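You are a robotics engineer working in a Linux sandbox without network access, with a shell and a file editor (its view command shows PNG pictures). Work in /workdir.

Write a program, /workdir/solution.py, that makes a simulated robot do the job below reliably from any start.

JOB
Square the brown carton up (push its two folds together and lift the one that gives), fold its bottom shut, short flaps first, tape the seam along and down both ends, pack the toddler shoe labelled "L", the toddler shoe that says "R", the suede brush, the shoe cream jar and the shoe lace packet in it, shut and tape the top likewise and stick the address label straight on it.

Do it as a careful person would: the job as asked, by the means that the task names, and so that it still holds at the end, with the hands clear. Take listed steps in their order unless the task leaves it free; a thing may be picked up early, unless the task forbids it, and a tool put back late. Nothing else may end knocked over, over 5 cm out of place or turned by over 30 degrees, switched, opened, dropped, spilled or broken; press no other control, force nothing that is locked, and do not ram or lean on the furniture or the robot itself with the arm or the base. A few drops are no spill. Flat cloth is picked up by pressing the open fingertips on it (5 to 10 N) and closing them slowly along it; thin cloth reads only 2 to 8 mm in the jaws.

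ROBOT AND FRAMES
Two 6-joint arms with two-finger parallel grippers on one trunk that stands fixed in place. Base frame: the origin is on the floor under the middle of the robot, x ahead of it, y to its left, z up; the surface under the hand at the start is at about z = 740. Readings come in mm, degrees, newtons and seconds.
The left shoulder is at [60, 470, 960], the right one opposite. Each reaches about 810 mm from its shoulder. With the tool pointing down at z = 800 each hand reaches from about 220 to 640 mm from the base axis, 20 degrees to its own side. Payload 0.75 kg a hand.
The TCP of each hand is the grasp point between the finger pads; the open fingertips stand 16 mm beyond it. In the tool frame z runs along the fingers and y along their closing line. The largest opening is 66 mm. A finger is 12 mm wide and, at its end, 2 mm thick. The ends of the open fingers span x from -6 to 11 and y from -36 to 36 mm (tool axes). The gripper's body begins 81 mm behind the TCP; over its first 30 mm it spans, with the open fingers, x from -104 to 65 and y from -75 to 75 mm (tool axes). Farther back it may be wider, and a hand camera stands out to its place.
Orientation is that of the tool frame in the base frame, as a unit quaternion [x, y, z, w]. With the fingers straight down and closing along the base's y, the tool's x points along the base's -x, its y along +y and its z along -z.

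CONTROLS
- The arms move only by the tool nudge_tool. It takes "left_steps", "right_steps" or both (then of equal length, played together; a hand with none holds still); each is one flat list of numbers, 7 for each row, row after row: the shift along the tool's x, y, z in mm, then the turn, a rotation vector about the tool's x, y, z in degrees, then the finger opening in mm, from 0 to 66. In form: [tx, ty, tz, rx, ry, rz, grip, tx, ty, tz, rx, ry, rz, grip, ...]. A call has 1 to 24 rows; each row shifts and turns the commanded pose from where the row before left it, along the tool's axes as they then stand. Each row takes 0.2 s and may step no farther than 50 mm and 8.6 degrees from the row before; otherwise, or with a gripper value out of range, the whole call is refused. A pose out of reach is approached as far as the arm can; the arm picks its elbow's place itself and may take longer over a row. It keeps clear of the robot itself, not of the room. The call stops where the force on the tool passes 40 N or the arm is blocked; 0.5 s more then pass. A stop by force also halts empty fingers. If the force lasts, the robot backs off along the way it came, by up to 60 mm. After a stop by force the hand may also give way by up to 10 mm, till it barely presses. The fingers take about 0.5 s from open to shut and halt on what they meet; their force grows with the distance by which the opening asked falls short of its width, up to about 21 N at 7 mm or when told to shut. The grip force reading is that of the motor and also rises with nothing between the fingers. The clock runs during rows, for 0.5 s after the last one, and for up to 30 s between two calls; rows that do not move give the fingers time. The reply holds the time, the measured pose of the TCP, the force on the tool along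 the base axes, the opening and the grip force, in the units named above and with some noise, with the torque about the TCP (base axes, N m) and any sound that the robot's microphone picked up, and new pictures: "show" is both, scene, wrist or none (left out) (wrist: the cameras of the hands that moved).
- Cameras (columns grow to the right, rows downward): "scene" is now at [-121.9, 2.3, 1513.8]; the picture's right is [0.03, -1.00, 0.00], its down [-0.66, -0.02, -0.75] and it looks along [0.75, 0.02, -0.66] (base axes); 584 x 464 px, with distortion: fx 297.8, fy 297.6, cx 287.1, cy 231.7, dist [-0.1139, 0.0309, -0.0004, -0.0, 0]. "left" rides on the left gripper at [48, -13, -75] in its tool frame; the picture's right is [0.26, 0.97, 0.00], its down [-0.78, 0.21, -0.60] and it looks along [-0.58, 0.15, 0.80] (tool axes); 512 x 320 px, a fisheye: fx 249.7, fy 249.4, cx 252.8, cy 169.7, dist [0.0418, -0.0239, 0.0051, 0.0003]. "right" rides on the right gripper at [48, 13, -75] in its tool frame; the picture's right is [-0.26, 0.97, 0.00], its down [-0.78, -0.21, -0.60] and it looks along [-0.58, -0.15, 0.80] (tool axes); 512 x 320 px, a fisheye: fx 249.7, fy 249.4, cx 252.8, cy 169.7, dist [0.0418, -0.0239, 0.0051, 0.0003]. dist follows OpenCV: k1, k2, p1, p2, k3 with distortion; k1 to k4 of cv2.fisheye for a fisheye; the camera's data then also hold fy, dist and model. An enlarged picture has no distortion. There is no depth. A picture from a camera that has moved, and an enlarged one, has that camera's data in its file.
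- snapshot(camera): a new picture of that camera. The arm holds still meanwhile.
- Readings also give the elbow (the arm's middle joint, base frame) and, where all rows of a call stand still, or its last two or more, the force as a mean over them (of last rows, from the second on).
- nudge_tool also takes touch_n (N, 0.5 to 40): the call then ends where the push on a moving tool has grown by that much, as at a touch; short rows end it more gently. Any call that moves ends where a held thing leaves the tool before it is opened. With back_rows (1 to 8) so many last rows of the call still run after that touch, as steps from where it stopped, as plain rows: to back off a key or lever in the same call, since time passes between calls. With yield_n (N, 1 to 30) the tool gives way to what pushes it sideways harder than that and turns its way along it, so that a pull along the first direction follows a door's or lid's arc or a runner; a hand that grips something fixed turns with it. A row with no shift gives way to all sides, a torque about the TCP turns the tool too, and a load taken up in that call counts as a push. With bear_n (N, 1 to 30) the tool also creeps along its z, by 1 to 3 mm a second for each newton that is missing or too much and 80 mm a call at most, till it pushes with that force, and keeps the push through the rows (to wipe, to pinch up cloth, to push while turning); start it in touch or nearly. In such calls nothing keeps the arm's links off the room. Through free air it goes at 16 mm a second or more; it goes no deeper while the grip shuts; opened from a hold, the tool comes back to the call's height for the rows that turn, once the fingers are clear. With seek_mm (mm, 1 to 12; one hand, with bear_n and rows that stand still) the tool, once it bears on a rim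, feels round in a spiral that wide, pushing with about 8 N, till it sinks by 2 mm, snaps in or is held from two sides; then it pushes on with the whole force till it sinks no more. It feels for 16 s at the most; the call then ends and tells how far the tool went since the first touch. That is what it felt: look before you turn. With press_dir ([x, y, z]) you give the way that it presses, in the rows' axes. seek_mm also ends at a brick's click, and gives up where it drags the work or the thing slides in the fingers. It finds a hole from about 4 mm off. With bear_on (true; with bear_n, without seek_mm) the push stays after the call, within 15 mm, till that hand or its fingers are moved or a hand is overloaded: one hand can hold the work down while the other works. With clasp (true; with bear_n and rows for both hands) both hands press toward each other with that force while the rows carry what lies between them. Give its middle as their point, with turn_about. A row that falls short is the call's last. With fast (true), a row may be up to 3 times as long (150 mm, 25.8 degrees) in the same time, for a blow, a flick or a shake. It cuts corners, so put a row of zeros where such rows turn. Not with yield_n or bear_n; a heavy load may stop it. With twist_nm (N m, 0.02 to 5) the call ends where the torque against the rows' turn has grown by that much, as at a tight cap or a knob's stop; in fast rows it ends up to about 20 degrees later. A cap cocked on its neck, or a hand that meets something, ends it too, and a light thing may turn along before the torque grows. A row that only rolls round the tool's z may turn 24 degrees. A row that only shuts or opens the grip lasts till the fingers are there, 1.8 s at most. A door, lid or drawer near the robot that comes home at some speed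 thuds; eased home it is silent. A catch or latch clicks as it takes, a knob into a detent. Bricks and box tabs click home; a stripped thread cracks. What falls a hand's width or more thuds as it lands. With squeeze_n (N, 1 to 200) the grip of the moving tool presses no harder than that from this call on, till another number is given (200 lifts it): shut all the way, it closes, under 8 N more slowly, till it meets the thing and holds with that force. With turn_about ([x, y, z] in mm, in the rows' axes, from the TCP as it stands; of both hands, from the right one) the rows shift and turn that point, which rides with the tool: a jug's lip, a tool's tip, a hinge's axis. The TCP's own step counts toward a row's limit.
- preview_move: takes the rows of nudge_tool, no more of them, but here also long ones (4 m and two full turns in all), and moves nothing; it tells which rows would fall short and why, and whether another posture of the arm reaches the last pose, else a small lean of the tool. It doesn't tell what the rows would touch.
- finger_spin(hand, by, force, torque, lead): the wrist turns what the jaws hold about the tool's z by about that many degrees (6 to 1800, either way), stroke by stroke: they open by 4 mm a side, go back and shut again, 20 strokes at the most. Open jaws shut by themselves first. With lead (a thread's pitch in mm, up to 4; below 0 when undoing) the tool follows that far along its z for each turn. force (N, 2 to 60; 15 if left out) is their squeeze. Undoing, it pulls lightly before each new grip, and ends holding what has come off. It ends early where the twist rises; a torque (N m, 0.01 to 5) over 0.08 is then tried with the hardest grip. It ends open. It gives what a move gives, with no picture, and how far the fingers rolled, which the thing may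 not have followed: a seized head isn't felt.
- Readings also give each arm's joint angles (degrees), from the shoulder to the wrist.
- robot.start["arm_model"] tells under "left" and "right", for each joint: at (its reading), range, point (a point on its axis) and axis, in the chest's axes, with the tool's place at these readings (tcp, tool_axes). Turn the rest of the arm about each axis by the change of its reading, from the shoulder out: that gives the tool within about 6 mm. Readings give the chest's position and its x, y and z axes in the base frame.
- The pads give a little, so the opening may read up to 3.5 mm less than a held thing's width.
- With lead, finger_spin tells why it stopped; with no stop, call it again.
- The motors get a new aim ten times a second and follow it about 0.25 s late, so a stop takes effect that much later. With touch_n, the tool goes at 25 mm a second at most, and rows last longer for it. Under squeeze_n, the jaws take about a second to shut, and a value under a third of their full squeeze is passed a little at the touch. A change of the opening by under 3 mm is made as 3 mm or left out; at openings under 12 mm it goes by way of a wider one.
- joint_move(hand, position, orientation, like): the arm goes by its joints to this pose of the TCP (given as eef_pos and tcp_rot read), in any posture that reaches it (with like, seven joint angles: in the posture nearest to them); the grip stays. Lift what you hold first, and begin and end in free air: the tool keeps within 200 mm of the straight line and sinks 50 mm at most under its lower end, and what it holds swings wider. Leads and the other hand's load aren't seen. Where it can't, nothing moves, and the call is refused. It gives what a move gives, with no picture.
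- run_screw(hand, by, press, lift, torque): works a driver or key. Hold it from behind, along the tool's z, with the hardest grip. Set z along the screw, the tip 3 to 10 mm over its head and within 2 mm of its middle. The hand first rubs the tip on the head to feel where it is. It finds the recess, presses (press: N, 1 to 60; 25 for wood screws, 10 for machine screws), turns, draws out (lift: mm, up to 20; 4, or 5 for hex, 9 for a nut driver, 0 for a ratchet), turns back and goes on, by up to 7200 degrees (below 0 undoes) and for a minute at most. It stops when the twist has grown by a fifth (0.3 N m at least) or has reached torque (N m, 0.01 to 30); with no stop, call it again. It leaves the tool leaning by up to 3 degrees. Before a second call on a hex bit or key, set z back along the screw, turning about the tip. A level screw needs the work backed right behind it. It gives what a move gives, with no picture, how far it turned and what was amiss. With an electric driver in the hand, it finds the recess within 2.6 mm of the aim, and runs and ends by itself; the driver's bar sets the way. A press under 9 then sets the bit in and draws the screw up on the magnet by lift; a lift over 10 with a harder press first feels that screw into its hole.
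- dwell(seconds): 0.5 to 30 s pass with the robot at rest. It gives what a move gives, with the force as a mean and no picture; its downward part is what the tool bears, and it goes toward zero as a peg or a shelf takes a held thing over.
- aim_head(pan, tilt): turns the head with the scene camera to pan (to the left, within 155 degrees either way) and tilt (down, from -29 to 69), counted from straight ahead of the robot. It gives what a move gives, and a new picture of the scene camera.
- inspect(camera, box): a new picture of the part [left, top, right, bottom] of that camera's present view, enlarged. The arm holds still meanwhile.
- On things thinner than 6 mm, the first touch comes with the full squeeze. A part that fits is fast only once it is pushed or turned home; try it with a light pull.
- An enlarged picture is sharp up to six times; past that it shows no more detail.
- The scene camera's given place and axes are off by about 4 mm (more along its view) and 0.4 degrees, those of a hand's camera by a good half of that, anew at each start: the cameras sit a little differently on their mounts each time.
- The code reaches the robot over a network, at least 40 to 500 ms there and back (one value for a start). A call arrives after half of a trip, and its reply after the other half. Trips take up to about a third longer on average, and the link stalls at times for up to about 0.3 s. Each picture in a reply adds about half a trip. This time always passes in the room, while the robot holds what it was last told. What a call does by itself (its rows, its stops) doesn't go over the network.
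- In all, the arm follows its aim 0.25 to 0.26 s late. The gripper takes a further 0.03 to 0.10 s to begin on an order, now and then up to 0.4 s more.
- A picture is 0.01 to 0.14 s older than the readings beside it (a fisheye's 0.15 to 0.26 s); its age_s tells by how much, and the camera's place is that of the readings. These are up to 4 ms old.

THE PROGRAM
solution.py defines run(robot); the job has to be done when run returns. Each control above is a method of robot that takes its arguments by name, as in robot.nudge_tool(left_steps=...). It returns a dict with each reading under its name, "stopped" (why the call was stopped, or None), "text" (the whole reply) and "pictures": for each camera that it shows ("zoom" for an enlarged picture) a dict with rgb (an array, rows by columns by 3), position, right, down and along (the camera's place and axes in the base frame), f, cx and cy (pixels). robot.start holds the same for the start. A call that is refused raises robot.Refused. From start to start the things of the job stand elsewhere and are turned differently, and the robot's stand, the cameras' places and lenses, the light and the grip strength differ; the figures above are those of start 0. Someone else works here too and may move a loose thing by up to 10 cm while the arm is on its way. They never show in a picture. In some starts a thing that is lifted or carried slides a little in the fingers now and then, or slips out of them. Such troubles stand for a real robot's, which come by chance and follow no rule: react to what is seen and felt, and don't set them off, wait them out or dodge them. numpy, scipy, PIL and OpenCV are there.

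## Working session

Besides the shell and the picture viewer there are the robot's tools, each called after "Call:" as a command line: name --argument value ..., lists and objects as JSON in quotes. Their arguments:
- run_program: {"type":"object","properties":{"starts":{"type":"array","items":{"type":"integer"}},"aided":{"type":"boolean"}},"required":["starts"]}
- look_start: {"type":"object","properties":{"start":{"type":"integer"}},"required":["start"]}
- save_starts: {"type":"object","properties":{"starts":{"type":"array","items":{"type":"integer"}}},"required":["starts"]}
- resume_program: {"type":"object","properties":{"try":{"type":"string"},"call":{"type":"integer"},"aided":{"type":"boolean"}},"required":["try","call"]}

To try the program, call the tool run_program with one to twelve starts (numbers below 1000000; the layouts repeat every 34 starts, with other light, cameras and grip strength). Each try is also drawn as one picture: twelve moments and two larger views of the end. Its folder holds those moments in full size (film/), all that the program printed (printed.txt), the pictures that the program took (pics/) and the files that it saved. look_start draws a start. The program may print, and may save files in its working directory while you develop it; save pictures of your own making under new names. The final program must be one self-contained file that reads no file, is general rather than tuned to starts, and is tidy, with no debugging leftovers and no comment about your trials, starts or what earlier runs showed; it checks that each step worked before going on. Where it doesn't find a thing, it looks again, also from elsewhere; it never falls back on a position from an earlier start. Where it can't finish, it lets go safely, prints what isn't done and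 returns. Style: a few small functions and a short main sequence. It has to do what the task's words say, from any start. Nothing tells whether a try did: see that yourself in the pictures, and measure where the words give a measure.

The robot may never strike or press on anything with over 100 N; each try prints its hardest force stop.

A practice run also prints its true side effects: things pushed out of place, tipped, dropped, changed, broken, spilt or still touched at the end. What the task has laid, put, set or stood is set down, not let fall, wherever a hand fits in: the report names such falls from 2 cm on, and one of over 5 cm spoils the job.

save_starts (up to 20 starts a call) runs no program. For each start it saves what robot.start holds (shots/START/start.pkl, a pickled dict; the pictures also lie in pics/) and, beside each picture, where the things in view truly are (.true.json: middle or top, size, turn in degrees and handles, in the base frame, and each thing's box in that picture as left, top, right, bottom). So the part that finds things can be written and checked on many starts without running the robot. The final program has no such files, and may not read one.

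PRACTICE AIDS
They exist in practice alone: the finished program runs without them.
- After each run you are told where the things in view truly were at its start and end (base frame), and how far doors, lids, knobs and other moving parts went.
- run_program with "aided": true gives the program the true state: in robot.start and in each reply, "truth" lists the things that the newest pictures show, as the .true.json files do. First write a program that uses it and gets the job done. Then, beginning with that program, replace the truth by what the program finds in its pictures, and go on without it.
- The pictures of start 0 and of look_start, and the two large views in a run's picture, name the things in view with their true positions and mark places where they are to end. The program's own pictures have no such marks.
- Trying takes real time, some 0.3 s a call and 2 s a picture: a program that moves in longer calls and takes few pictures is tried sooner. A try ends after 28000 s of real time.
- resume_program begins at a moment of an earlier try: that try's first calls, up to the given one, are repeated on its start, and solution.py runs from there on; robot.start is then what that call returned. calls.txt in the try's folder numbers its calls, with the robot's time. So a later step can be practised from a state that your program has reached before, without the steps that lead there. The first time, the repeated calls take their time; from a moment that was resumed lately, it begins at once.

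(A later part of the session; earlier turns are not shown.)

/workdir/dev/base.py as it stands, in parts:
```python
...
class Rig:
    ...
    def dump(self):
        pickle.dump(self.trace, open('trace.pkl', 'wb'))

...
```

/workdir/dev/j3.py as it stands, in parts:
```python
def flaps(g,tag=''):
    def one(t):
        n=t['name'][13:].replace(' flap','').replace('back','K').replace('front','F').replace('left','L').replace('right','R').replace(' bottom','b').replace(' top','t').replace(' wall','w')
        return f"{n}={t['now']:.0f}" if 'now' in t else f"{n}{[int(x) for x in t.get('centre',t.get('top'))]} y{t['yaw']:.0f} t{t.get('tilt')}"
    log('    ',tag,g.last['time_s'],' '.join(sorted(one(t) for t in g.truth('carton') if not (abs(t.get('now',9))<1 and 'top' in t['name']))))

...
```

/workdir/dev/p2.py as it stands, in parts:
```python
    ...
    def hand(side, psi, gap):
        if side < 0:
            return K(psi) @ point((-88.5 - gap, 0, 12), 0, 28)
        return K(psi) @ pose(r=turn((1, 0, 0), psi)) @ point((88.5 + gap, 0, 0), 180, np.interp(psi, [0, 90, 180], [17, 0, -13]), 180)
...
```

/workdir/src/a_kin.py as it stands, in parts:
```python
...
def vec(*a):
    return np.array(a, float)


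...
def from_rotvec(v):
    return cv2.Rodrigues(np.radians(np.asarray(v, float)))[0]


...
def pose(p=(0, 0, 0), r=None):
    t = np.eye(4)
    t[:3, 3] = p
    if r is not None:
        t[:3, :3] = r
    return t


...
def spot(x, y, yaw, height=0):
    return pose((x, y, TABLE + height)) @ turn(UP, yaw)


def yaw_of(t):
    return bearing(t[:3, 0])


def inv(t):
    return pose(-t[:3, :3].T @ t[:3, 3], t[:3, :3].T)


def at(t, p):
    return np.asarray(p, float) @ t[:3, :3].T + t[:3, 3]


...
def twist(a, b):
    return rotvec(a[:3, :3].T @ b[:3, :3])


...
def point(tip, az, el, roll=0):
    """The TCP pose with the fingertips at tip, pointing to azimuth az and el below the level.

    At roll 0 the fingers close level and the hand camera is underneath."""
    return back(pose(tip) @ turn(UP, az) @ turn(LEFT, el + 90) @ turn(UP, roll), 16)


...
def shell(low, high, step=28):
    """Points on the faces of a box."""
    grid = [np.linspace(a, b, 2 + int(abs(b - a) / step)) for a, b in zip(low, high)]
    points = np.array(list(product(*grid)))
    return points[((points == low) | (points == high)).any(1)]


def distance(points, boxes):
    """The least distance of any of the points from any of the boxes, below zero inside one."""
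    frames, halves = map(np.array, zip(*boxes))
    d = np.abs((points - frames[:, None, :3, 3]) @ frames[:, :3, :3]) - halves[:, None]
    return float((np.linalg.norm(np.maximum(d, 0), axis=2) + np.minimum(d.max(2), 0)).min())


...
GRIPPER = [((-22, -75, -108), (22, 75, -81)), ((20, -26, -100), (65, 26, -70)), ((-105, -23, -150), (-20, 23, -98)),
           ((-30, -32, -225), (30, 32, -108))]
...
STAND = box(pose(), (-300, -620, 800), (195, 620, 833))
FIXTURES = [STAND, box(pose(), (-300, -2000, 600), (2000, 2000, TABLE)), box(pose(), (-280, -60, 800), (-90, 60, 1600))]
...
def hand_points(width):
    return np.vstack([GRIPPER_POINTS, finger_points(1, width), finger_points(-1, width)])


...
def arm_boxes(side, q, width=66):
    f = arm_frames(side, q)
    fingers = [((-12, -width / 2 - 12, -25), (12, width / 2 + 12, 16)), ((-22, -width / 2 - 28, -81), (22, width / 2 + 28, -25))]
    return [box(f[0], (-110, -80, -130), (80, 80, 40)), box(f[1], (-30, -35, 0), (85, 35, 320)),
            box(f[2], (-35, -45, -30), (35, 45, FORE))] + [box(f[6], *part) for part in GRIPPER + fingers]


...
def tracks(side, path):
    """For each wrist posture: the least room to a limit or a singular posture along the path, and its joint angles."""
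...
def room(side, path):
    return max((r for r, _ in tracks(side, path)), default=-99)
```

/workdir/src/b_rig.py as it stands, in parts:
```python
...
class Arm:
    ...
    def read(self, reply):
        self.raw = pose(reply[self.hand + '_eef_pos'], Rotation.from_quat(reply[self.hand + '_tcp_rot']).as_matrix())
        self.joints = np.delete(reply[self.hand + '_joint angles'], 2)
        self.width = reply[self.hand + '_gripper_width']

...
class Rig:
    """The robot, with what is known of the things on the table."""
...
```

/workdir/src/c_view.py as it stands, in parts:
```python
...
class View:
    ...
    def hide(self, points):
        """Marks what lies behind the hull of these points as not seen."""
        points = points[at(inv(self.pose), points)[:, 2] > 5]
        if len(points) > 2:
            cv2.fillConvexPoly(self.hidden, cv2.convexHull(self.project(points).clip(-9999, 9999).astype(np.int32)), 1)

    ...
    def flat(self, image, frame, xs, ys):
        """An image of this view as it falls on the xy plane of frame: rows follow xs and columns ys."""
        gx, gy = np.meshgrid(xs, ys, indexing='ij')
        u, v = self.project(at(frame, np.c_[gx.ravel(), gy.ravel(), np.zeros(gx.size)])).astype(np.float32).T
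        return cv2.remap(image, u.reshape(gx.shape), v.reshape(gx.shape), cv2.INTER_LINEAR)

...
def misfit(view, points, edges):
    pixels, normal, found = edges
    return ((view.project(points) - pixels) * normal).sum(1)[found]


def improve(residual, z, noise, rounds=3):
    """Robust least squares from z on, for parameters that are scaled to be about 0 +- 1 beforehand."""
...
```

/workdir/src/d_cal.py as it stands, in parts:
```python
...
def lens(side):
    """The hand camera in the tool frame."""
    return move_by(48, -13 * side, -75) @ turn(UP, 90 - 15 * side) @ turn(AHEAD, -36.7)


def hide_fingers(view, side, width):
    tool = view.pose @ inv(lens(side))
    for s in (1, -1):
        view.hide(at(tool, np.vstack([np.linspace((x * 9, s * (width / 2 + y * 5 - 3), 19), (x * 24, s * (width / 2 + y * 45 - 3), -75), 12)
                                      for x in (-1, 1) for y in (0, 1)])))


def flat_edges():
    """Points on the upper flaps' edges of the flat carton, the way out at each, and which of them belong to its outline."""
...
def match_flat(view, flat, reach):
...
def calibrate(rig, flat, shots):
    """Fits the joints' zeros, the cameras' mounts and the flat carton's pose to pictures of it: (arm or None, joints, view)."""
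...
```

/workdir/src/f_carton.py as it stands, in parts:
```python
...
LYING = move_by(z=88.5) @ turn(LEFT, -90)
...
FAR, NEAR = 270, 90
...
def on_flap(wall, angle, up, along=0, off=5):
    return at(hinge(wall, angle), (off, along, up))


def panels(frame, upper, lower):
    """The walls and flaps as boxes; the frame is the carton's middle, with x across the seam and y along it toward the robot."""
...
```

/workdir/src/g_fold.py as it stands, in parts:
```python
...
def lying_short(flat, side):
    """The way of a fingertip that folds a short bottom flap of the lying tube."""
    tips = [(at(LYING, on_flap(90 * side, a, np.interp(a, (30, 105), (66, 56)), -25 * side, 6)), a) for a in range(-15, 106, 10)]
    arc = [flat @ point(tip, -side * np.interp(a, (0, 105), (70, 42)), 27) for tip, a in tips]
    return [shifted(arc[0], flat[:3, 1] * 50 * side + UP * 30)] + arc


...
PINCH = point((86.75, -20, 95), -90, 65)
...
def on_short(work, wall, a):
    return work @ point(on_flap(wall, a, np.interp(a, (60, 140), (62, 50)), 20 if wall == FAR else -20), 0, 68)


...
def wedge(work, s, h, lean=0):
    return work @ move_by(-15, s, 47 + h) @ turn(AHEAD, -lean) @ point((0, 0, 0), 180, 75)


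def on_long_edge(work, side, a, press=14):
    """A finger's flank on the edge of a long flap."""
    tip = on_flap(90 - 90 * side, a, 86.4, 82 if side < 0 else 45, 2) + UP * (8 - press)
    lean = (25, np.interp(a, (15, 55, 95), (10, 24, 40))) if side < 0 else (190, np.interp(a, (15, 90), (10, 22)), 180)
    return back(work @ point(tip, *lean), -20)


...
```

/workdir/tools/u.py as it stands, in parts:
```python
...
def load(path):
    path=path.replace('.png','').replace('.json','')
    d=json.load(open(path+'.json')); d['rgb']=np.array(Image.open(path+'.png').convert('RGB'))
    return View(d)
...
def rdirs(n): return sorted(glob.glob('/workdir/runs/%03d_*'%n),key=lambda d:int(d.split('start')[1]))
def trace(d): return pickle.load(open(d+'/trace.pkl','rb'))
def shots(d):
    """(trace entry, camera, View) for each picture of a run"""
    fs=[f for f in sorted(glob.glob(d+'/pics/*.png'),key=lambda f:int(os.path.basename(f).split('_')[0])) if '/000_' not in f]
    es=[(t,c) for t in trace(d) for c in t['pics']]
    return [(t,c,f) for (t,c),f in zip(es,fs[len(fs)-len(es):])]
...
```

Call:
run_program --starts '[12,27,6,29]' --aided true

```text
start 12: the program ran to its end; ended at 175 s after 103 calls; force stops 0; side effects: none; picture: runs/069_start12/film.png
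truly, at the start (base frame, mm): brown carton middle [441.0, 100.0, 742.0], turned -90.0 degrees; toddler shoe middle [371.0, 385.0, 762.0], turned 0.0 degrees; brown carton inside top [396.0, 100.0, 828.0], turned -90.0 degrees; toddler shoe middle [669.0, 396.0, 762.0], turned -71.0 degrees; suede brush middle [504.0, 267.0, 754.0], turned -34.0 degrees; shoe cream jar middle [558.0, 453.0, 759.0], turned -73.0 degrees; shoe lace packet middle [606.0, 263.0, 751.0], turned -88.0 degrees; address label middle [511.0, -450.0, 815.0], turned -90.0 degrees; brown carton back bottom flap middle [347.0, -70.0, 752.0], turned to 0.0 degrees (shut 90.0, open 0.0); brown carton back wall middle [441.0, -70.0, 752.0], turned to 178.0 degrees (shut 90.0, open 0.0); brown carton front bottom flap middle [347.0, 100.0, 742.0], turned to 0.0 degrees (shut 90.0, open 0.0); brown carton back top flap middle [535.0, -70.0, 752.0], turned to 0.0 degrees (shut 90.0, open 0.0); brown carton left bottom flap middle [351.0, 135.0, 749.0], turned to 0.0 degrees (shut 90.0, open 0.0); brown carton left wall middle [441.0, 135.0, 749.0], turned to 2.0 degrees (shut 90.0, open 0.0); red tape gun middle [455.0, -298.0, 769.0], turned 5.0 degrees; brown carton front top flap middle [535.0, 100.0, 742.0], turned to 0.0 degrees (shut 90.0, open 0.0)
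truly, at the end (base frame, mm): brown carton middle [441.0, 100.0, 742.0], turned -90.0 degrees; toddler shoe middle [371.0, 385.0, 762.0], turned 0.0 degrees; brown carton inside top [396.0, 100.0, 828.0], turned -90.0 degrees; toddler shoe middle [669.0, 396.0, 762.0], turned -71.0 degrees; suede brush middle [504.0, 267.0, 754.0], turned -34.0 degrees; shoe cream jar middle [558.0, 453.0, 759.0], turned -73.0 degrees; shoe lace packet middle [606.0, 263.0, 751.0], turned -88.0 degrees; address label middle [511.0, -450.0, 815.0], turned -90.0 degrees; label feeder middle [537.0, -450.0, 777.0], turned -90.0 degrees; red tape gun middle [455.0, -298.0, 769.0], turned 5.0 degrees
truly, parts that move: brown carton back bottom flap turns from 90 (shut) to 0 (open) degrees: 0 at the start, 0 to 0 on the way, 0 at the end; brown carton back wall turns from 90 (shut) to 0 (open) degrees: 178 at the start, 178 to 178 on the way, 178 at the end; brown carton front bottom flap turns from 90 (shut) to 0 (open) degrees: 0 at the start, 0 to 0 on the way, 0 at the end; brown carton back top flap turns from 90 (shut) to 0 (open) degrees: 0 at the start, 0 to 0 on the way, 0 at the end; brown carton left bottom flap turns from 90 (shut) to 0 (open) degrees: 0 at the start, 0 to 0 on the way, 0 at the end; brown carton left wall turns from 90 (shut) to 0 (open) degrees: 2 at the start, 2 to 2 on the way, 2 at the end; brown carton front top flap turns from 90 (shut) to 0 (open) degrees: 0 at the start, 0 to 0 on the way, 0 at the end; brown carton left top flap turns from 90 (shut) to 0 (open) degrees: 0 at the start, 0 to 0 on the way, 0 at the end

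start 27: the program ran to its end; ended at 209 s after 111 calls; force stops 0; side effects: none; picture: runs/069_start27/film.png
truly, at the start (base frame, mm): brown carton middle [290.0, 147.0, 742.0], turned -79.0 degrees; toddler shoe middle [334.0, 442.0, 762.0], turned 8.0 degrees; brown carton inside top [246.0, 138.0, 828.0], turned -79.0 degrees; toddler shoe middle [390.0, 352.0, 762.0], turned 10.0 degrees; suede brush middle [433.0, 541.0, 754.0], turned -50.0 degrees; shoe cream jar middle [569.0, 262.0, 759.0], turned 17.0 degrees; shoe lace packet middle [618.0, 419.0, 751.0], turned 128.0 degrees; address label middle [556.0, -433.0, 815.0], turned -81.0 degrees; brown carton back wall middle [323.0, -20.0, 752.0], turned to 178.0 degrees (shut 90.0, open 0.0); brown carton back top flap middle [415.0, -2.0, 752.0], turned to 0.0 degrees (shut 90.0, open 0.0); brown carton back bottom flap middle [231.0, -38.0, 752.0], turned to 0.0 degrees (shut 90.0, open 0.0); brown carton front top flap middle [382.0, 165.0, 742.0], turned to 0.0 degrees (shut 90.0, open 0.0); brown carton left wall middle [283.0, 181.0, 749.0], turned to 2.0 degrees (shut 90.0, open 0.0); brown carton left top flap middle [371.0, 199.0, 749.0], turned to 0.0 degrees (shut 90.0, open 0.0); brown carton front bottom flap middle [198.0, 129.0, 742.0], turned to 0.0 degrees (shut 90.0, open 0.0); red tape gun middle [418.0, -230.0, 769.0], turned 12.0 degrees
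truly, at the end (base frame, mm): brown carton middle [290.0, 147.0, 742.0], turned -79.0 degrees; toddler shoe middle [334.0, 442.0, 762.0], turned 8.0 degrees; brown carton inside top [246.0, 138.0, 828.0], turned -79.0 degrees; toddler shoe middle [390.0, 352.0, 762.0], turned 10.0 degrees; suede brush middle [433.0, 541.0, 754.0], turned -50.0 degrees; shoe cream jar middle [569.0, 262.0, 759.0], turned 17.0 degrees; shoe lace packet middle [618.0, 419.0, 751.0], turned 128.0 degrees; address label middle [556.0, -433.0, 815.0], turned -81.0 degrees; label feeder middle [582.0, -430.0, 777.0], turned -81.0 degrees; red tape gun middle [418.0, -230.0, 769.0], turned 12.0 degrees; middle side bar middle [570.0, -628.0, 760.0], turned -90.0 degrees; brown carton left top flap middle [371.0, 199.0, 749.0], turned to 0.0 degrees (shut 90.0, open 0.0)
truly, parts that move: brown carton back wall turns from 90 (shut) to 0 (open) degrees: 178 at the start, 178 to 178 on the way, 178 at the end; brown carton back top flap turns from 90 (shut) to 0 (open) degrees: 0 at the start, 0 to 0 on the way, 0 at the end; brown carton back bottom flap turns from 90 (shut) to 0 (open) degrees: 0 at the start, 0 to 0 on the way, 0 at the end; brown carton front top flap turns from 90 (shut) to 0 (open) degrees: 0 at the start, 0 to 0 on the way, 0 at the end; brown carton left wall turns from 90 (shut) to 0 (open) degrees: 2 at the start, 2 to 2 on the way, 2 at the end; brown carton left top flap turns from 90 (shut) to 0 (open) degrees: 0 at the start, 0 to 0 on the way, 0 at the end; brown carton front bottom flap turns from 90 (shut) to 0 (open) degrees: 0 at the start, 0 to 0 on the way, 0 at the end; brown carton left bottom flap turns from 90 (shut) to 0 (open) degrees: 0 at the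 start, 0 to 0 on the way, 0 at the end

start 6: the program ran to its end; ended at 149 s after 98 calls; force stops 0; side effects: none; picture: runs/069_start6/film.png
truly, at the start (base frame, mm): brown carton middle [395.0, 34.0, 742.0], turned -105.0 degrees; toddler shoe middle [336.0, 232.0, 762.0], turned -6.0 degrees; brown carton inside top [352.0, 46.0, 828.0], turned -105.0 degrees; toddler shoe middle [511.0, 263.0, 762.0], turned 8.0 degrees; suede brush middle [564.0, 72.0, 754.0], turned 70.0 degrees; shoe cream jar middle [409.0, 382.0, 759.0], turned -106.0 degrees; shoe lace packet middle [690.0, 264.0, 751.0], turned 150.0 degrees; address label middle [557.0, -560.0, 815.0], turned -104.0 degrees; brown carton back bottom flap middle [261.0, -106.0, 752.0], turned to 0.0 degrees (shut 90.0, open 0.0); brown carton left bottom flap middle [317.0, 91.0, 749.0], turned to 0.0 degrees (shut 90.0, open 0.0); brown carton left wall middle [404.0, 68.0, 749.0], turned to 2.0 degrees (shut 90.0, open 0.0); brown carton back wall middle [352.0, -130.0, 752.0], turned to 178.0 degrees (shut 90.0, open 0.0); brown carton front bottom flap middle [304.0, 58.0, 742.0], turned to 0.0 degrees (shut 90.0, open 0.0); brown carton left top flap middle [491.0, 45.0, 749.0], turned to 0.0 degrees (shut 90.0, open 0.0); brown carton back top flap middle [442.0, -154.0, 752.0], turned to 0.0 degrees (shut 90.0, open 0.0); brown carton front top flap middle [486.0, 11.0, 742.0], turned to 0.0 degrees (shut 90.0, open 0.0)
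truly, at the end (base frame, mm): brown carton middle [395.0, 34.0, 742.0], turned -105.0 degrees; toddler shoe middle [336.0, 232.0, 762.0], turned -6.0 degrees; brown carton inside top [352.0, 46.0, 828.0], turned -105.0 degrees; toddler shoe middle [511.0, 263.0, 762.0], turned 8.0 degrees; suede brush middle [564.0, 72.0, 754.0], turned 70.0 degrees; shoe cream jar middle [409.0, 382.0, 759.0], turned -106.0 degrees; shoe lace packet middle [690.0, 264.0, 751.0], turned 150.0 degrees; address label middle [557.0, -560.0, 815.0], turned -104.0 degrees; red tape gun middle [443.0, -360.0, 769.0], turned 16.0 degrees; fan grille middle [398.0, 708.0, 752.0], turned -90.0 degrees; timer knob middle [483.0, 658.0, 750.0], turned -140.0 degrees; label feeder middle [582.0, -567.0, 777.0], turned -104.0 degrees; shoe nozzle middle [534.0, 731.0, 789.0], turned -82.0 degrees
truly, parts that move: brown carton back bottom flap turns from 90 (shut) to 0 (open) degrees: 0 at the start, 0 to 0 on the way, 0 at the end; brown carton left bottom flap turns from 90 (shut) to 0 (open) degrees: 0 at the start, 0 to 0 on the way, 0 at the end; brown carton left wall turns from 90 (shut) to 0 (open) degrees: 2 at the start, 2 to 2 on the way, 2 at the end; brown carton back wall turns from 90 (shut) to 0 (open) degrees: 178 at the start, 178 to 178 on the way, 178 at the end; brown carton front bottom flap turns from 90 (shut) to 0 (open) degrees: 0 at the start, 0 to 0 on the way, 0 at the end; brown carton left top flap turns from 90 (shut) to 0 (open) degrees: 0 at the start, 0 to 0 on the way, 0 at the end; brown carton back top flap turns from 90 (shut) to 0 (open) degrees: 0 at the start, 0 to 0 on the way, 0 at the end; brown carton front top flap turns from 90 (shut) to 0 (open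) degrees: 0 at the start, 0 to 0 on the way, 0 at the end

start 29: the program ran to its end; ended at 176 s after 111 calls; force stops 0; side effects: none; picture: runs/069_start29/film.png
truly, at the start (base frame, mm): toddler shoe middle [348.0, 482.0, 762.0], turned -11.0 degrees; brown carton inside top [380.0, 196.0, 828.0], turned -85.0 degrees; toddler shoe middle [586.0, 264.0, 762.0], turned 94.0 degrees; suede brush middle [485.0, 428.0, 754.0], turned 140.0 degrees; shoe cream jar middle [406.0, 583.0, 759.0], turned 140.0 degrees; shoe lace packet middle [600.0, 451.0, 751.0], turned 154.0 degrees; address label middle [394.0, -378.0, 815.0], turned -116.0 degrees; brown carton back bottom flap middle [347.0, 23.0, 752.0], turned to 0.0 degrees (shut 90.0, open 0.0); brown carton back wall middle [440.0, 31.0, 752.0], turned to 178.0 degrees (shut 90.0, open 0.0); brown carton front bottom flap middle [331.0, 192.0, 742.0], turned to 0.0 degrees (shut 90.0, open 0.0); brown carton left bottom flap middle [332.0, 227.0, 749.0], turned to 0.0 degrees (shut 90.0, open 0.0); brown carton back top flap middle [534.0, 40.0, 752.0], turned to 0.0 degrees (shut 90.0, open 0.0); brown carton left wall middle [421.0, 235.0, 749.0], turned to 2.0 degrees (shut 90.0, open 0.0); red tape gun middle [456.0, -154.0, 769.0], turned -1.0 degrees; brown carton left top flap middle [511.0, 244.0, 749.0], turned to 0.0 degrees (shut 90.0, open 0.0); brown carton front top flap middle [518.0, 209.0, 742.0], turned to 0.0 degrees (shut 90.0, open 0.0)
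truly, at the end (base frame, mm): brown carton middle [425.0, 200.0, 742.0], turned -85.0 degrees; toddler shoe middle [348.0, 482.0, 762.0], turned -11.0 degrees; brown carton inside top [380.0, 196.0, 828.0], turned -85.0 degrees; toddler shoe middle [586.0, 264.0, 762.0], turned 94.0 degrees; suede brush middle [485.0, 428.0, 754.0], turned 140.0 degrees; shoe cream jar middle [406.0, 583.0, 759.0], turned 140.0 degrees; shoe lace packet middle [600.0, 451.0, 751.0], turned 154.0 degrees; address label middle [394.0, -378.0, 815.0], turned -116.0 degrees; label feeder middle [418.0, -389.0, 777.0], turned -116.0 degrees; brown carton left bottom flap middle [332.0, 227.0, 749.0], turned to 0.0 degrees (shut 90.0, open 0.0); middle side bar middle [570.0, -578.0, 760.0], turned -90.0 degrees; brown carton left wall middle [421.0, 235.0, 749.0], turned to 2.0 degrees (shut 90.0, open 0.0); top side bar middle [570.0, -638.0, 759.0], turned -90.0 degrees; brown carton front bottom flap middle [331.0, 192.0, 742.0], turned to 0.0 degrees (shut 90.0, open 0.0)
truly, parts that move: brown carton back bottom flap turns from 90 (shut) to 0 (open) degrees: 0 at the start, 0 to 0 on the way, 0 at the end; brown carton back wall turns from 90 (shut) to 0 (open) degrees: 178 at the start, 178 to 178 on the way, 178 at the end; brown carton front bottom flap turns from 90 (shut) to 0 (open) degrees: 0 at the start, 0 to 0 on the way, 0 at the end; brown carton left bottom flap turns from 90 (shut) to 0 (open) degrees: 0 at the start, 0 to 0 on the way, 0 at the end; brown carton back top flap turns from 90 (shut) to 0 (open) degrees: 0 at the start, 0 to 0 on the way, 0 at the end; brown carton left wall turns from 90 (shut) to 0 (open) degrees: 2 at the start, 2 to 2 on the way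, 2 at the end; brown carton left top flap turns from 90 (shut) to 0 (open) degrees: 0 at the start, 0 to 0 on the way, 0 at the end; brown carton front top flap turns from 90 (shut) to 0 (open) degrees: 0 at the start, 0 to 0 on the way, 0 at the end
```

```bash
cd /workdir && cat > tools/c7.py <<'E'
"""per-picture camera poses from the flat carton (run 069) -> v/cal69.pkl"""
exec(open('/workdir/tools/u.py').read())
out={}
for d in rdirs(69):
    s=int(d.split('start')[1]); S=shots(d); T=trace(d)
    rig=Rig(type('R',(),dict(start=T[0]['r']))); flat=pickle.load(open(d+'/flat.pkl','rb')); sh=[]; prev=[]
    for e,c,f in S[1:]:
        v=load(f)
        if c=='zoom':
            for a in rig.arms.values():
                a.read(e['r'])
                for frame, half in arm_boxes(a.side,a.joints,a.width): v.hide(at(frame, shell(-half - 4, half + 4, 999)))
            sh.append((None,None,v)); prev.append(None)
        else:
            a=rig.arms[c]; hide_fingers(v,a.side,e['r'][c+'_gripper_width']); sh.append((a,np.delete(e['r'][c+'_joint angles'],2),v))
            prev.append(np.delete(T[e['n']-3]['r'].get(c+'_joint angles',np.zeros(7)),2))
    given=[v.pose for _,_,v in sh]
    F=calibrate(rig,flat,sh); x,r,edges=rig.debug; print(s,F[:2,3],yaw_of(F),'res',np.median(abs(r)).round(2),len(r)); print('  ',x[:15],x[15:30])
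    rows=[]; P=at(F,flat_edges()[0])
    for (a,q,v),g,pv in zip(sh,given,prev):
        if not a: continue
        t0=v.pose; sp=vec(10,10,10,3,3,3); z=np.zeros(6)
        def res(z): v.pose=t0@pose((z*sp)[:3],from_rotvec((z*sp)[3:])); return misfit(v,P,E)
        for reach in (12,5,3,2):
            v.pose=t0@pose((z*sp)[:3],from_rotvec((z*sp)[3:])); E=match_flat(v,F,reach); z=improve(res,z,reach/6)
        r=res(z); tcp0=t0@inv(lens(a.side)); tcp1=v.pose@inv(lens(a.side))
        rows.append(dict(hand=a.hand,q=q,prev=pv,given=g,true=v.pose,n=len(r),res=np.median(abs(r)) if len(r) else 9))
        if s==27: print('   ',a.hand[0],q.round().astype(int),len(r),'%.2f'%rows[-1]['res'],tcp1[:3,3]-tcp0[:3,3],twist(tcp0,tcp1))
    out[s]=rows
pickle.dump(out,open('/workdir/v/cal69.pkl','wb'))
E
python3 tools/c7.py
```

```text
Traceback (most recent call last):
  File "/workdir/tools/c7.py", line 11, in <module>
    a.read(e['r'])
    ~~~~~~^^^^^^^^
  File "src", line 248, in read
KeyError: 'left_eef_pos'
```

```bash
cd /workdir && sed -i "s/a.read(e\['r'\])/a.read(T[e['n']-2]['r'])/" tools/c7.py && python3 tools/c7.py
```

```text
6 [394.1  37.9] -14.983595833470032 res 0.16 1260
   [-0.6  0.1 -0.2  2.9 -1.4 -0.7  0.3  0.2  3.   0.6  1.3  1.3 -0.2  0.1  0.1] [ 1.1  0.1  0.3 -4.7  0.7 -2.5 -0.1 -1.2 -1.9  0.   1.   1.5 -0.2  0.2  0.1]
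12 [442.  100.2] -0.24697647868356973 res 0.17 1396
   [-0.3  0.  -0.3  2.2  3.  -1.5  1.   0.3  1.7  0.4  0.9 -1.6 -0.2  0.1  0.1] [ 0.5  0.1  0.1 -2.3 -1.1  0.9 -0.3 -0.7 -0.8 -1.7 -0.4 -1.   0.   0.   0.1]
27 [290.4 145.3] 11.408993920338379 res 0.18 955
   [ 0.3  0.6 -0.7 -1.9 -0.   0.3 -0.5  0.1  0.1  0.8 -0.1  0.6 -0.2 -0.  -0. ] [-1.1 -0.4  0.3  4.6  1.6 -2.   0.9  0.6  1.9  2.4  0.1 -3.5 -0.1  0.3  0.1]
    l [ 23  18 112  37  66 -58] 36 0.05 [-0.1 -0.5  0.6] [-0.1  0.2 -0.2]
    l [  69   26   93  -31   62 -112] 28 0.16 [ 0.5  0.3 -0.2] [-0.1  0.1 -0. ]
    l [  30  -12  143   25   24 -151] 36 0.07 [ 0.4 -0.1  1.8] [ 0.3 -0.1  0. ]
    l [ 74  -9 151 -98  28 -84] 21 0.06 [-1.2 -0.2 -0.8] [ 0.2  0.2 -0.1]
    l [ 77  21 105 -33  67   5] 27 0.05 [ 0.4 -0.3 -0.3] [ 0.1  0.  -0.2]
    l [ 34  47  58  33 102  41] 22 0.12 [ 1.1 -2.6  4.6] [-0.8  0.4 -0.7]
    l [ 11  19 120  65  61  89] 22 0.08 [-0.9 -0.5  1.2] [ 0.3 -0.1  0.1]
    l [ 44 -24 156  41  20  23] 21 0.08 [ 0.7 -0.4  1.2] [-0.2  0.1 -0. ]
    l [ 88   8 136 103 -55 134] 39 0.08 [ 0.1 -0.1 -0.7] [ 0.  -0.  -0.1]
    l [ 70  34  82 157 -82 161] 15 0.09 [-1.6 -1.   2.2] [0.1 0.4 0.3]
    l [ 64  34  71 156 -90  62] 31 0.11 [-0.3  1.   1.2] [-0.4  0.1 -0. ]
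    l [ 62   9 121 167 -45 -97] 5 0.02 [-0.5  0.2  0.8] [ 0.2  0.4 -0.1]
    l [ 76 -10 144 -42  30 137] 22 0.05 [ 0.7  0.4 -0.1] [ 0.   0.2 -0.2]
    l [ 40  41  64  20  82 157] 19 0.11 [ 0.8 -6.2  6.4] [ 1.  -1.6 -0.4]
    l [ 20  14 136 -97 -57 162] 24 0.12 [0.1 0.5 2.7] [-0.6  0.2 -0.3]
    l [  30  -12  143 -156  -24   29] 36 0.06 [ 0.5 -0.2  1.5] [ 0.3 -0.1  0.1]
    l [  40   41   64 -159  -82  -23] 19 0.11 [ 1.5 -6.6  5.9] [ 0.8 -1.9 -0.6]
    l [  32   37   80 -144  -86 -132] 21 0.11 [ 0.7  1.1 -2.8] [0.5 0.2 0.3]
    r [ 42  13 118  37  34 -78] 28 0.11 [ 3.3  0.4 -2.4] [-0.4 -0.4 -0.3]
    r [ 40  47  58  28  90 -37] 29 0.09 [0.3 0.  0.8] [-0.1  0.1  0.1]
    r [ 76  29  83 -22  73  30] 24 0.06 [1.3 1.  0.9] [-0.2  0.4 -0. ]
    r [39 33 88 46 57 88] 21 0.07 [ 0.1 -0.4 -0.7] [0.1 0.3 0. ]
    r [ 72  45  53 -14  83 113] 22 0.08 [ 0.4  0.  -0.7] [ 0.1 -0.   0.1]
    r [ 77  12 117 -49  31 161] 13 0.03 [ 0.1 -0.4  0.3] [ 0.   0.1 -0. ]
    r [  42   13  119 -143  -35  101] 30 0.13 [ 4.4  0.7 -1.7] [-0.7 -0.2 -0. ]
    r [  54   45   58 -167  -80  160] 32 0.07 [-0.1 -0.1  0.3] [-0.   0.1 -0. ]
    r [  46   38   72 -154  -58   -2] 35 0.05 [ 0.4 -0.5 -0.6] [0.1 0.  0. ]
    r [  42   14  119 -109  -22  -49] 35 0.09 [ 0.8  0.2 -0.3] [ 0.1 -0.3  0.2]
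    r [  30   53   55 -131  -89  -82] 25 0.05 [-0.3  1.8  1.6] [-0.  -0.6  0.4]
    r [  52   19  103 -164  -44 -126] 30 0.05 [1.6 0.5 0.6] [0.1 0.3 0.1]
    r [ 85  38  82 -53  79 -68] 30 0.06 [-0.5 -0.1 -0.1] [-0.   0.1  0. ]
    r [  52   41   58    0   80 -160] 29 0.07 [ 0.5  0.1 -0. ] [ 0.1 -0.  -0. ]
    r [ 77  12 117 132 -32 -20] 15 0.04 [0.5 0.  0. ] [-0.1  0.  -0. ]
    r [ 72  36  74 162 -71 -73] 25 0.10 [ 0.5 -0.2 -0.3] [-0.1 -0.1 -0. ]
    r [ 71  45  53 149 -92  77] 26 0.09 [-0.2 -0.1 -0.1] [0.  0.1 0.1]
    r [ 85  25 108 110 -52 160] 25 0.06 [-1.5  0.2  0.1] [-0.   0.2 -0.1]
29 [424.9 202.9] 5.167719792070428 res 0.14 1444
   [-0.7  0.   0.2  2.4 -1.  -0.3  0.8 -0.3  1.4  1.7 -1.7 -1.2 -0.2  0.2  0.2] [ 0.5  0.2  0.  -2.8  0.6  3.6 -0.9 -0.  -1.2 -1.8  1.   0.4 -0.  -0.1 -0. ]
```

```bash
cd /workdir && cat > tools/col2.py <<'E'
"""clearance of the gripper's parts from the carton's panels"""
exec(open('/workdir/tools/u.py').read())
PARTS=dict(zip(('rail','cam','motor','wrist'),[shell(*p,6) for p in GRIPPER]))
WALLS=[f'{n}{k}' for n in ('left','near','right','far') for k in ('W','U','D')]
def clr(t,boxes,width=0,skip=22):
    parts=dict(PARTS,fing=np.vstack([np.linspace((6*x,s*(width/2+2*y),16),(22*x,s*(width/2+28*y),-65),28)[int(skip/3):] for x in (-1,0,1) for y in (0,1) for s in (1,-1)]))
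    out=[]
    for n,P in parts.items():
        d=[distance(at(t,P),[b]) for b in boxes]; i=int(np.argmin(d)); out.append((d[i],n,WALLS[i] if len(boxes)==12 else i))
    return out
def worst(items,name):
    best={}
    for key,t,boxes,width in items:
        for d,n,w in clr(t,boxes,width):
            if n not in best or d<best[n][0]: best[n]=(d,w,key)
    print(name,' '.join('%s %d(%s@%s)'%(n,d,w,k) for n,(d,w,k) in best.items() if d<30))
if __name__=='__main__':
    F=spot(400,100,0); W=spot(375,-10,62,137); A=range(-15,106,10)
    for side in (1,-1):
        worst([(a,t,panels(F@LYING,flaps(**{'near' if side>0 else 'far':a}),flaps()),0) for a,t in zip(A,lying_short(F,side)[1:])],'lying %d'%side)
    for wall,n in ((FAR,'far'),(NEAR,'near')):
        worst([(a,on_short(W,wall,a),panels(W,flaps(**dict(dict(far=85,near=50),**{n:a})),flaps()),0) for a in range(20,127,10)],'sink '+n)
    worst([(h,wedge(W,0,h),panels(W,flaps(a,90,0,90),flaps()),66) for h,a in ((15,0),(-10,0),(-20,0),(-20,30),(-20,45))],'wedge')
    worst([(a,on_long_edge(W,-1,a),panels(W,flaps(a,90,0,90),flaps()),0) for a in range(0,91,10)],'right long')
    worst([(a,on_long_edge(W,1,a),panels(W,flaps(90,90,a,90),flaps()),0) for a in range(0,91,10)],'left long')
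    worst([(a,W@PINCH,panels(W,flaps(0,50,0,50),flaps()),40) for a in [0]],'pinch')
E
python3 tools/col2.py; cat dev/j3.py
```

```text
lying 1 rail 0(leftU@75) cam 25(leftU@105) motor 6(leftU@95) wrist 0(leftU@105) fing 2(nearU@105)
lying -1 rail 0(leftU@75) cam 25(leftU@105) motor 6(leftU@95) wrist 0(leftU@105) fing 2(farU@105)
sink far cam 1(rightU@120) wrist 25(rightU@120) fing -1(farU@20)
sink near cam 1(rightU@100) wrist 25(rightU@120) fing -1(nearU@20)
wedge rail 19(rightU@-20) cam 7(leftU@-10) motor 25(rightU@-20) fing 0(nearU@-20)
right long rail 22(rightU@90) cam -1(rightW@90) fing -1(farU@90)
left long rail 0(leftU@90) motor 4(leftW@90) wrist 12(leftW@90) fing -1(leftU@50)
pinch cam 8(leftU@0) fing 18(leftU@0)
def flaps(g,tag=''):
    def one(t):
        n=t['name'][13:].replace(' flap','').replace('back','K').replace('front','F').replace('left','L').replace('right','R').replace(' bottom','b').replace(' top','t').replace(' wall','w')
        return f"{n}={t['now']:.0f}" if 'now' in t else f"{n}{[int(x) for x in t.get('centre',t.get('top'))]} y{t['yaw']:.0f} t{t.get('tilt')}"
    log('    ',tag,g.last['time_s'],' '.join(sorted(one(t) for t in g.truth('carton') if not (abs(t.get('now',9))<1 and 'top' in t['name']))))

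def true_lying(g, guess):
    t = [t for t in g.truth('carton') if t['name'] == 'brown carton']
    return flat_frame(*t[0]['centre'][:2], t[0]['yaw'] + 90) if t else guess

def true_standing(g, guess):
    g.call('aim_head', pan=0, tilt=52); flaps(g)
    t = g.truth('carton inside')
    if not t: return guess
    yaw = np.degrees(np.arctan2(guess[1, 0], guess[0, 0]))
    return pose((*t[0]['top'][:2], guess[2, 3]), turn(UP, yaw + (t[0]['yaw'] + 90 - yaw + 90) % 180 - 90))

def lying(F):
    return F @ pose((0, 0, 88.5), axes((-1, 0, 0), x=UP))

def fold_lying(g, F, hand):
    s, C = SIDE[hand], lying(F)
    def P(a):
        return pose(flap_tip(C, 90 * s, a, np.interp(a, [30, 105], [66, 56]), 0)[:3, 3], F[:3, :3]) @ point((0, 0, 0), -s * np.interp(a, [0, 105], [70, 42]), 24)
    arc = [P(a) for a in range(-15, 106, 10)]
    away = C[:3, 1] * 50 * s
    go(g, hand, [shifted(arc[0], away + UP * 30)] + arc)
    g.move(**{hand: arc[0]}, grip=0); g.settle(hand)
    g.move(**{hand: arc}, speed=40, rest=1, show='scene'); g.say(hand); flaps(g)
    g.settle(hand, tries=1); g.snap('scene'); g.say(hand); flaps(g)
    g.move(**{hand: [P(60), P(10), shifted(P(0), away * 2 + UP * 140)]}, rest=1, show='scene'); flaps(g)

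def press_top(F, hand, y, z):
    return F @ point((0, y, z), -60 * SIDE[hand], 62, -90)
```

```bash
cd /workdir && cat > /tmp/a.py <<'E'
exec(open('/workdir/tools/col2.py').read().split("if __name__")[0])
BODY=np.vstack([shell(*p,12) for p in GRIPPER]); FING=np.vstack([np.linspace((6*x,s*2*y,16),(22*x,s*28*y,-65),14)[4:] for x in (-1,1) for y in (0,1) for s in (1,-1)])
def way(flat,side,along,el,az0,az1,roll,up,A):
    return [flat@point(at(LYING,on_flap(90*side,a,np.interp(a,(30,105),(66,up)),-along*side,6)),-side*np.interp(a,(0,112),(az0,az1)),el,roll*side) for a in A]
A=(-15,20,50,75,95,112); F0=spot(400,100,0); res=[]
PAN={a:panels(F0@LYING,flaps(near=a),flaps()) for a in A}
for along,el,az0,az1,roll,up in product((-40,-20,0,15),(8,16,24,32),(70,85),(35,45,55,62),(0,45,90,135,180,-45,-90,-135),(56,68)):
    w=way(F0,1,along,el,az0,az1,roll,up,A)
    c=min(distance(at(t,BODY),PAN[a]+FIXTURES[1:2]) for t,a in zip(w[::-1],A[::-1]))
    if c<10: continue
    f=min(distance(at(t,FING),PAN[a]) for t,a in zip(w[3:],A[3:]))
    if f<0: continue
    r=[]
    for x,y,yaw in ((385,40,0),(400,160,5),(430,100,-6),(400,190,5)):
        for side in (1,-1):
            w=way(spot(x,y,yaw),side,along,el,az0,az1,roll,up,A); r.append((room(side,w),min(distance(at(t,BODY),[STAND]) for t in w)))
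    r=np.array(r); res.append((min(c,r[:,1].min(),r[:,0].min()+8),c,f,r[:,0].min(),r[:,1].min(),(along,el,az0,az1,roll,up),r[:,0].round().tolist()))
for r in sorted(res,key=lambda r:-r[0])[:22]: print(np.round(r[:5]),*r[5:])
E
time python3 /tmp/a.py
```

```text
[-10.  12.   2.  16. -10.] (-40, 24, 85, 35, -45, 56) [31.0, 30.0, 21.0, 20.0, 35.0, 22.0, 19.0, 16.0]
[-10.  12.   2.  14. -10.] (-40, 24, 85, 35, -45, 68) [31.0, 29.0, 21.0, 18.0, 35.0, 21.0, 18.0, 14.0]
[-12.  12.   3.  15. -12.] (-40, 24, 85, 35, -135, 56) [31.0, 30.0, 21.0, 18.0, 28.0, 22.0, 19.0, 15.0]
[-14.  11.   3.  13. -14.] (-20, 16, 85, 35, -135, 56) [28.0, 29.0, 16.0, 19.0, 30.0, 22.0, 13.0, 16.0]
[-14.  13.   1.  16. -14.] (-20, 16, 70, 55, -135, 56) [22.0, 31.0, 17.0, 22.0, 32.0, 25.0, 16.0, 19.0]
[-14.  11.   3.  14. -14.] (-20, 16, 85, 35, -135, 68) [28.0, 28.0, 16.0, 18.0, 30.0, 20.0, 14.0, 14.0]
[-15.  12.   2.  15. -15.] (-40, 24, 70, 35, -45, 56) [25.0, 30.0, 16.0, 20.0, 31.0, 22.0, 15.0, 16.0]
[-15.  12.   2.  14. -15.] (-40, 24, 70, 35, -45, 68) [25.0, 29.0, 16.0, 18.0, 31.0, 21.0, 15.0, 14.0]
[-16.  12.   3.  15. -16.] (-40, 24, 70, 35, -135, 56) [25.0, 30.0, 16.0, 20.0, 31.0, 22.0, 15.0, 16.0]
[-16.  13.   3.  -2. -16.] (-20, 8, 85, 35, -45, 56) [16.0, 23.0, 2.0, 15.0, 19.0, 18.0, -2.0, 12.0]
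[-16.  13.   3.  -1. -16.] (-20, 8, 85, 35, -45, 68) [16.0, 23.0, 2.0, 14.0, 20.0, 16.0, -1.0, 11.0]
[-16.  11.   3.   7. -16.] (-20, 16, 70, 35, -135, 56) [22.0, 29.0, 11.0, 19.0, 29.0, 22.0, 7.0, 16.0]
[-16.  11.   3.   7. -16.] (-20, 16, 70, 35, -135, 68) [22.0, 28.0, 11.0, 18.0, 29.0, 20.0, 7.0, 14.0]
[-16.  13.   3.  -7. -16.] (-20, 8, 70, 35, -45, 56) [9.0, 18.0, -4.0, 15.0, 16.0, 18.0, -7.0, 12.0]
[-16.  13.   3.  -8. -16.] (-20, 8, 70, 35, -45, 68) [9.0, 18.0, -4.0, 14.0, 15.0, 16.0, -8.0, 11.0]
real	0m17.136s
user	0m13.176s
sys	0m1.655s
```

```bash
cd /workdir && python3 - <<'E'
s=open('/tmp/a.py').read()
s=s.replace("product((-40,-20,0,15),(8,16,24,32),(70,85),(35,45,55,62),(0,45,90,135,180,-45,-90,-135),(56,68))","product((-50,-25,0,25,50),(16,24,32,42,52),(85,),(35,45,52,58,64),(0,30,60,90,120,150,180,-30,-60,-90,-120,-150),(60,))").replace("A=(-15,20,50,75,95,112)","A=(-15,20,50,75,95,105)").replace("(0,112)","(0,105)").replace("if f<0","if f<-1")
s=s.replace("((385,40,0),(400,160,5),(430,100,-6),(400,190,5))","((400,40,0),(400,160,5),(430,100,-6))").replace("r[:,0].round().tolist()","r[:,0].round().astype(int).tolist(),r[:,1].round().astype(int).tolist()")
open('/tmp/a.py','w').write(s)
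E
time python3 /tmp/a.py
```

```text
[10. 11. -1. 18. 10.] (25, 24, 85, 64, 30, 60) [32, 31, 20, 18, 38, 21] [25, 25, 10, 40, 69, 33]
[ 6. 21. -0. 20.  6.] (-25, 16, 85, 64, -30, 60) [31, 29, 24, 20, 31, 24] [16, 16, 6, 26, 57, 23]
[ 6. 21. -1. 21.  6.] (-25, 16, 85, 58, -30, 60) [31, 29, 22, 21, 31, 24] [15, 15, 6, 25, 55, 22]
[-7. 19.  2. 17. -7.] (-25, 16, 85, 45, -30, 60) [30, 29, 17, 20, 31, 23] [2, 2, -7, 14, 36, 6]
[-7. 13.  2. 17. -7.] (-25, 16, 85, 45, -120, 60) [30, 29, 17, 20, 31, 23] [1, 1, -7, 12, 34, 4]
[-7. 13.  2. 17. -7.] (-25, 16, 85, 45, 60, 60) [30, 29, 17, 20, 31, 23] [1, 1, -7, 12, 34, 4]
[-12.  10.   6.  14. -12.] (-25, 16, 85, 35, -30, 60) [29, 28, 14, 18, 31, 21] [-7, -7, -12, -3, 19, -5]
[-17.  24.  -1. -25.  73.] (50, 52, 85, 52, 180, 60) [2, -16, 4, -12, 14, -25] [80, 80, 73, 90, 114, 84]
[-48.  14.  -1. -56.  71.] (50, 52, 85, 35, 180, 60) [-48, -44, -56, -31, -10, -40] [73, 73, 71, 78, 97, 76]
real	0m12.415s
user	0m9.925s
sys	0m1.309s
```

```bash
cd /workdir && cat > /tmp/a.py <<'E'
exec(open('/workdir/tools/col2.py').read().split("if __name__")[0])
BODY=np.vstack([shell(*p,12) for p in GRIPPER]); res=[]
Ws=[spot(375,-10,62,137),spot(375,20,62,137),spot(385,50,58,137),spot(375,-40,62,137)]
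def L_boxes(W,P):
    q=max(tracks(1,[W@P]),key=lambda x:x[0]-abs(x[1][0,3])/20)[1][0]; return arm_boxes(1,q,4)[2:]
for wall,n in ((FAR,'far'),(NEAR,'near')):
  res=[]
  for t0,az,el,roll in product((-35,-20,0,20,35),(-40,-20,0,20,40),(60,68,76,84),(0,45,90,180,-45,-90)):
    A=(0,40,80,105,126) if wall==FAR else (40,80,105,126)
    way=lambda W:[W@point(on_flap(wall,a,np.interp(a,(60,140),(62,50)),t0 if wall==FAR else -t0),az,el,roll) for a in A]
    W=Ws[0]; w=way(W)
    c=min(distance(at(t,BODY),panels(W,flaps(**dict(dict(far=85,near=50),**{n:a})),flaps())) for t,a in zip(w[::-1],A[::-1]))
    if c<6: continue
    r=[room(-1,way(W)) for W in Ws]
    if r[0]<0: continue
    l=min(distance(at(t,hand_points(0)),L_boxes(W,PINCH)) for t in w)
    res.append((min(c,r[0]+5),c,l,(t0,az,el,roll),np.round(r).astype(int).tolist()))
  print(n)
  for r in sorted(res,key=lambda r:-r[0])[:7]+sorted(res,key=lambda r:-min(r[0],r[2]))[:7]: print(np.round(r[:3]),*r[3:])
E
time python3 /tmp/a.py
```

```text
far
[13. 14. -7.] (35, -20, 68, 0) [8, -12, -99, 19]
[ 13.  14. -18.] (35, -20, 68, -45) [8, -12, -99, 19]
[ 10.  10. -18.] (35, -40, 60, -45) [20, 8, -99, 30]
[10. 16. -6.] (35, 0, 68, 0) [5, -99, -99, 17]
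[10. 10. -1.] (35, 0, 68, 45) [5, -99, -99, 17]
[ 10.  10. -12.] (35, 0, 68, -45) [5, -99, -99, 17]
[10. 10. -9.] (35, -40, 60, 0) [20, 8, -99, 30]
[10. 10. -1.] (35, 0, 68, 45) [5, -99, -99, 17]
[10. 16. -6.] (35, 0, 68, 0) [5, -99, -99, 17]
[13. 14. -7.] (35, -20, 68, 0) [8, -12, -99, 19]
[10. 10. -9.] (35, -40, 60, 0) [20, 8, -99, 30]
[  6.   6. -11.] (35, -40, 60, -90) [20, 8, -99, 30]
[ 10.  10. -12.] (35, 0, 68, -45) [5, -99, -99, 17]
[  8.  14. -14.] (35, -40, 68, 0) [3, -99, -99, 16]
near
[ 19.  21. -23.] (35, -40, 68, 0) [14, -8, -99, 27]
[ 16.  16. -25.] (35, 0, 68, 0) [25, 12, -99, 35]
[ 15.  17. -24.] (20, 40, 76, 0) [10, -14, -99, 23]
[ 14.  14. -18.] (35, 40, 68, 0) [16, -1, -99, 27]
[ 14.  14. -26.] (20, 0, 76, 0) [17, 0, -99, 29]
[ 14.  17. -29.] (20, -40, 76, 0) [9, -99, -99, 23]
[ 14.  14. -25.] (35, 20, 68, 45) [23, 9, -99, 33]
[13. 13. -4.] (35, -40, 60, -45) [25, 10, -99, 36]
[10. 10. -5.] (35, -40, 60, 180) [25, 10, -99, 36]
[11. 11. -6.] (35, -40, 68, -90) [14, -8, -99, 27]
[13. 13. -7.] (35, -40, 60, -90) [25, 10, -99, 36]
[10. 10. -9.] (35, 0, 68, -45) [25, 12, -99, 35]
[  7.   7. -10.] (20, -40, 76, 45) [9, -99, -99, 23]
[ 14.  14. -11.] (35, -20, 68, -45) [22, 7, -99, 33]
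real	0m9.136s
user	0m8.099s
sys	0m0.067s
```

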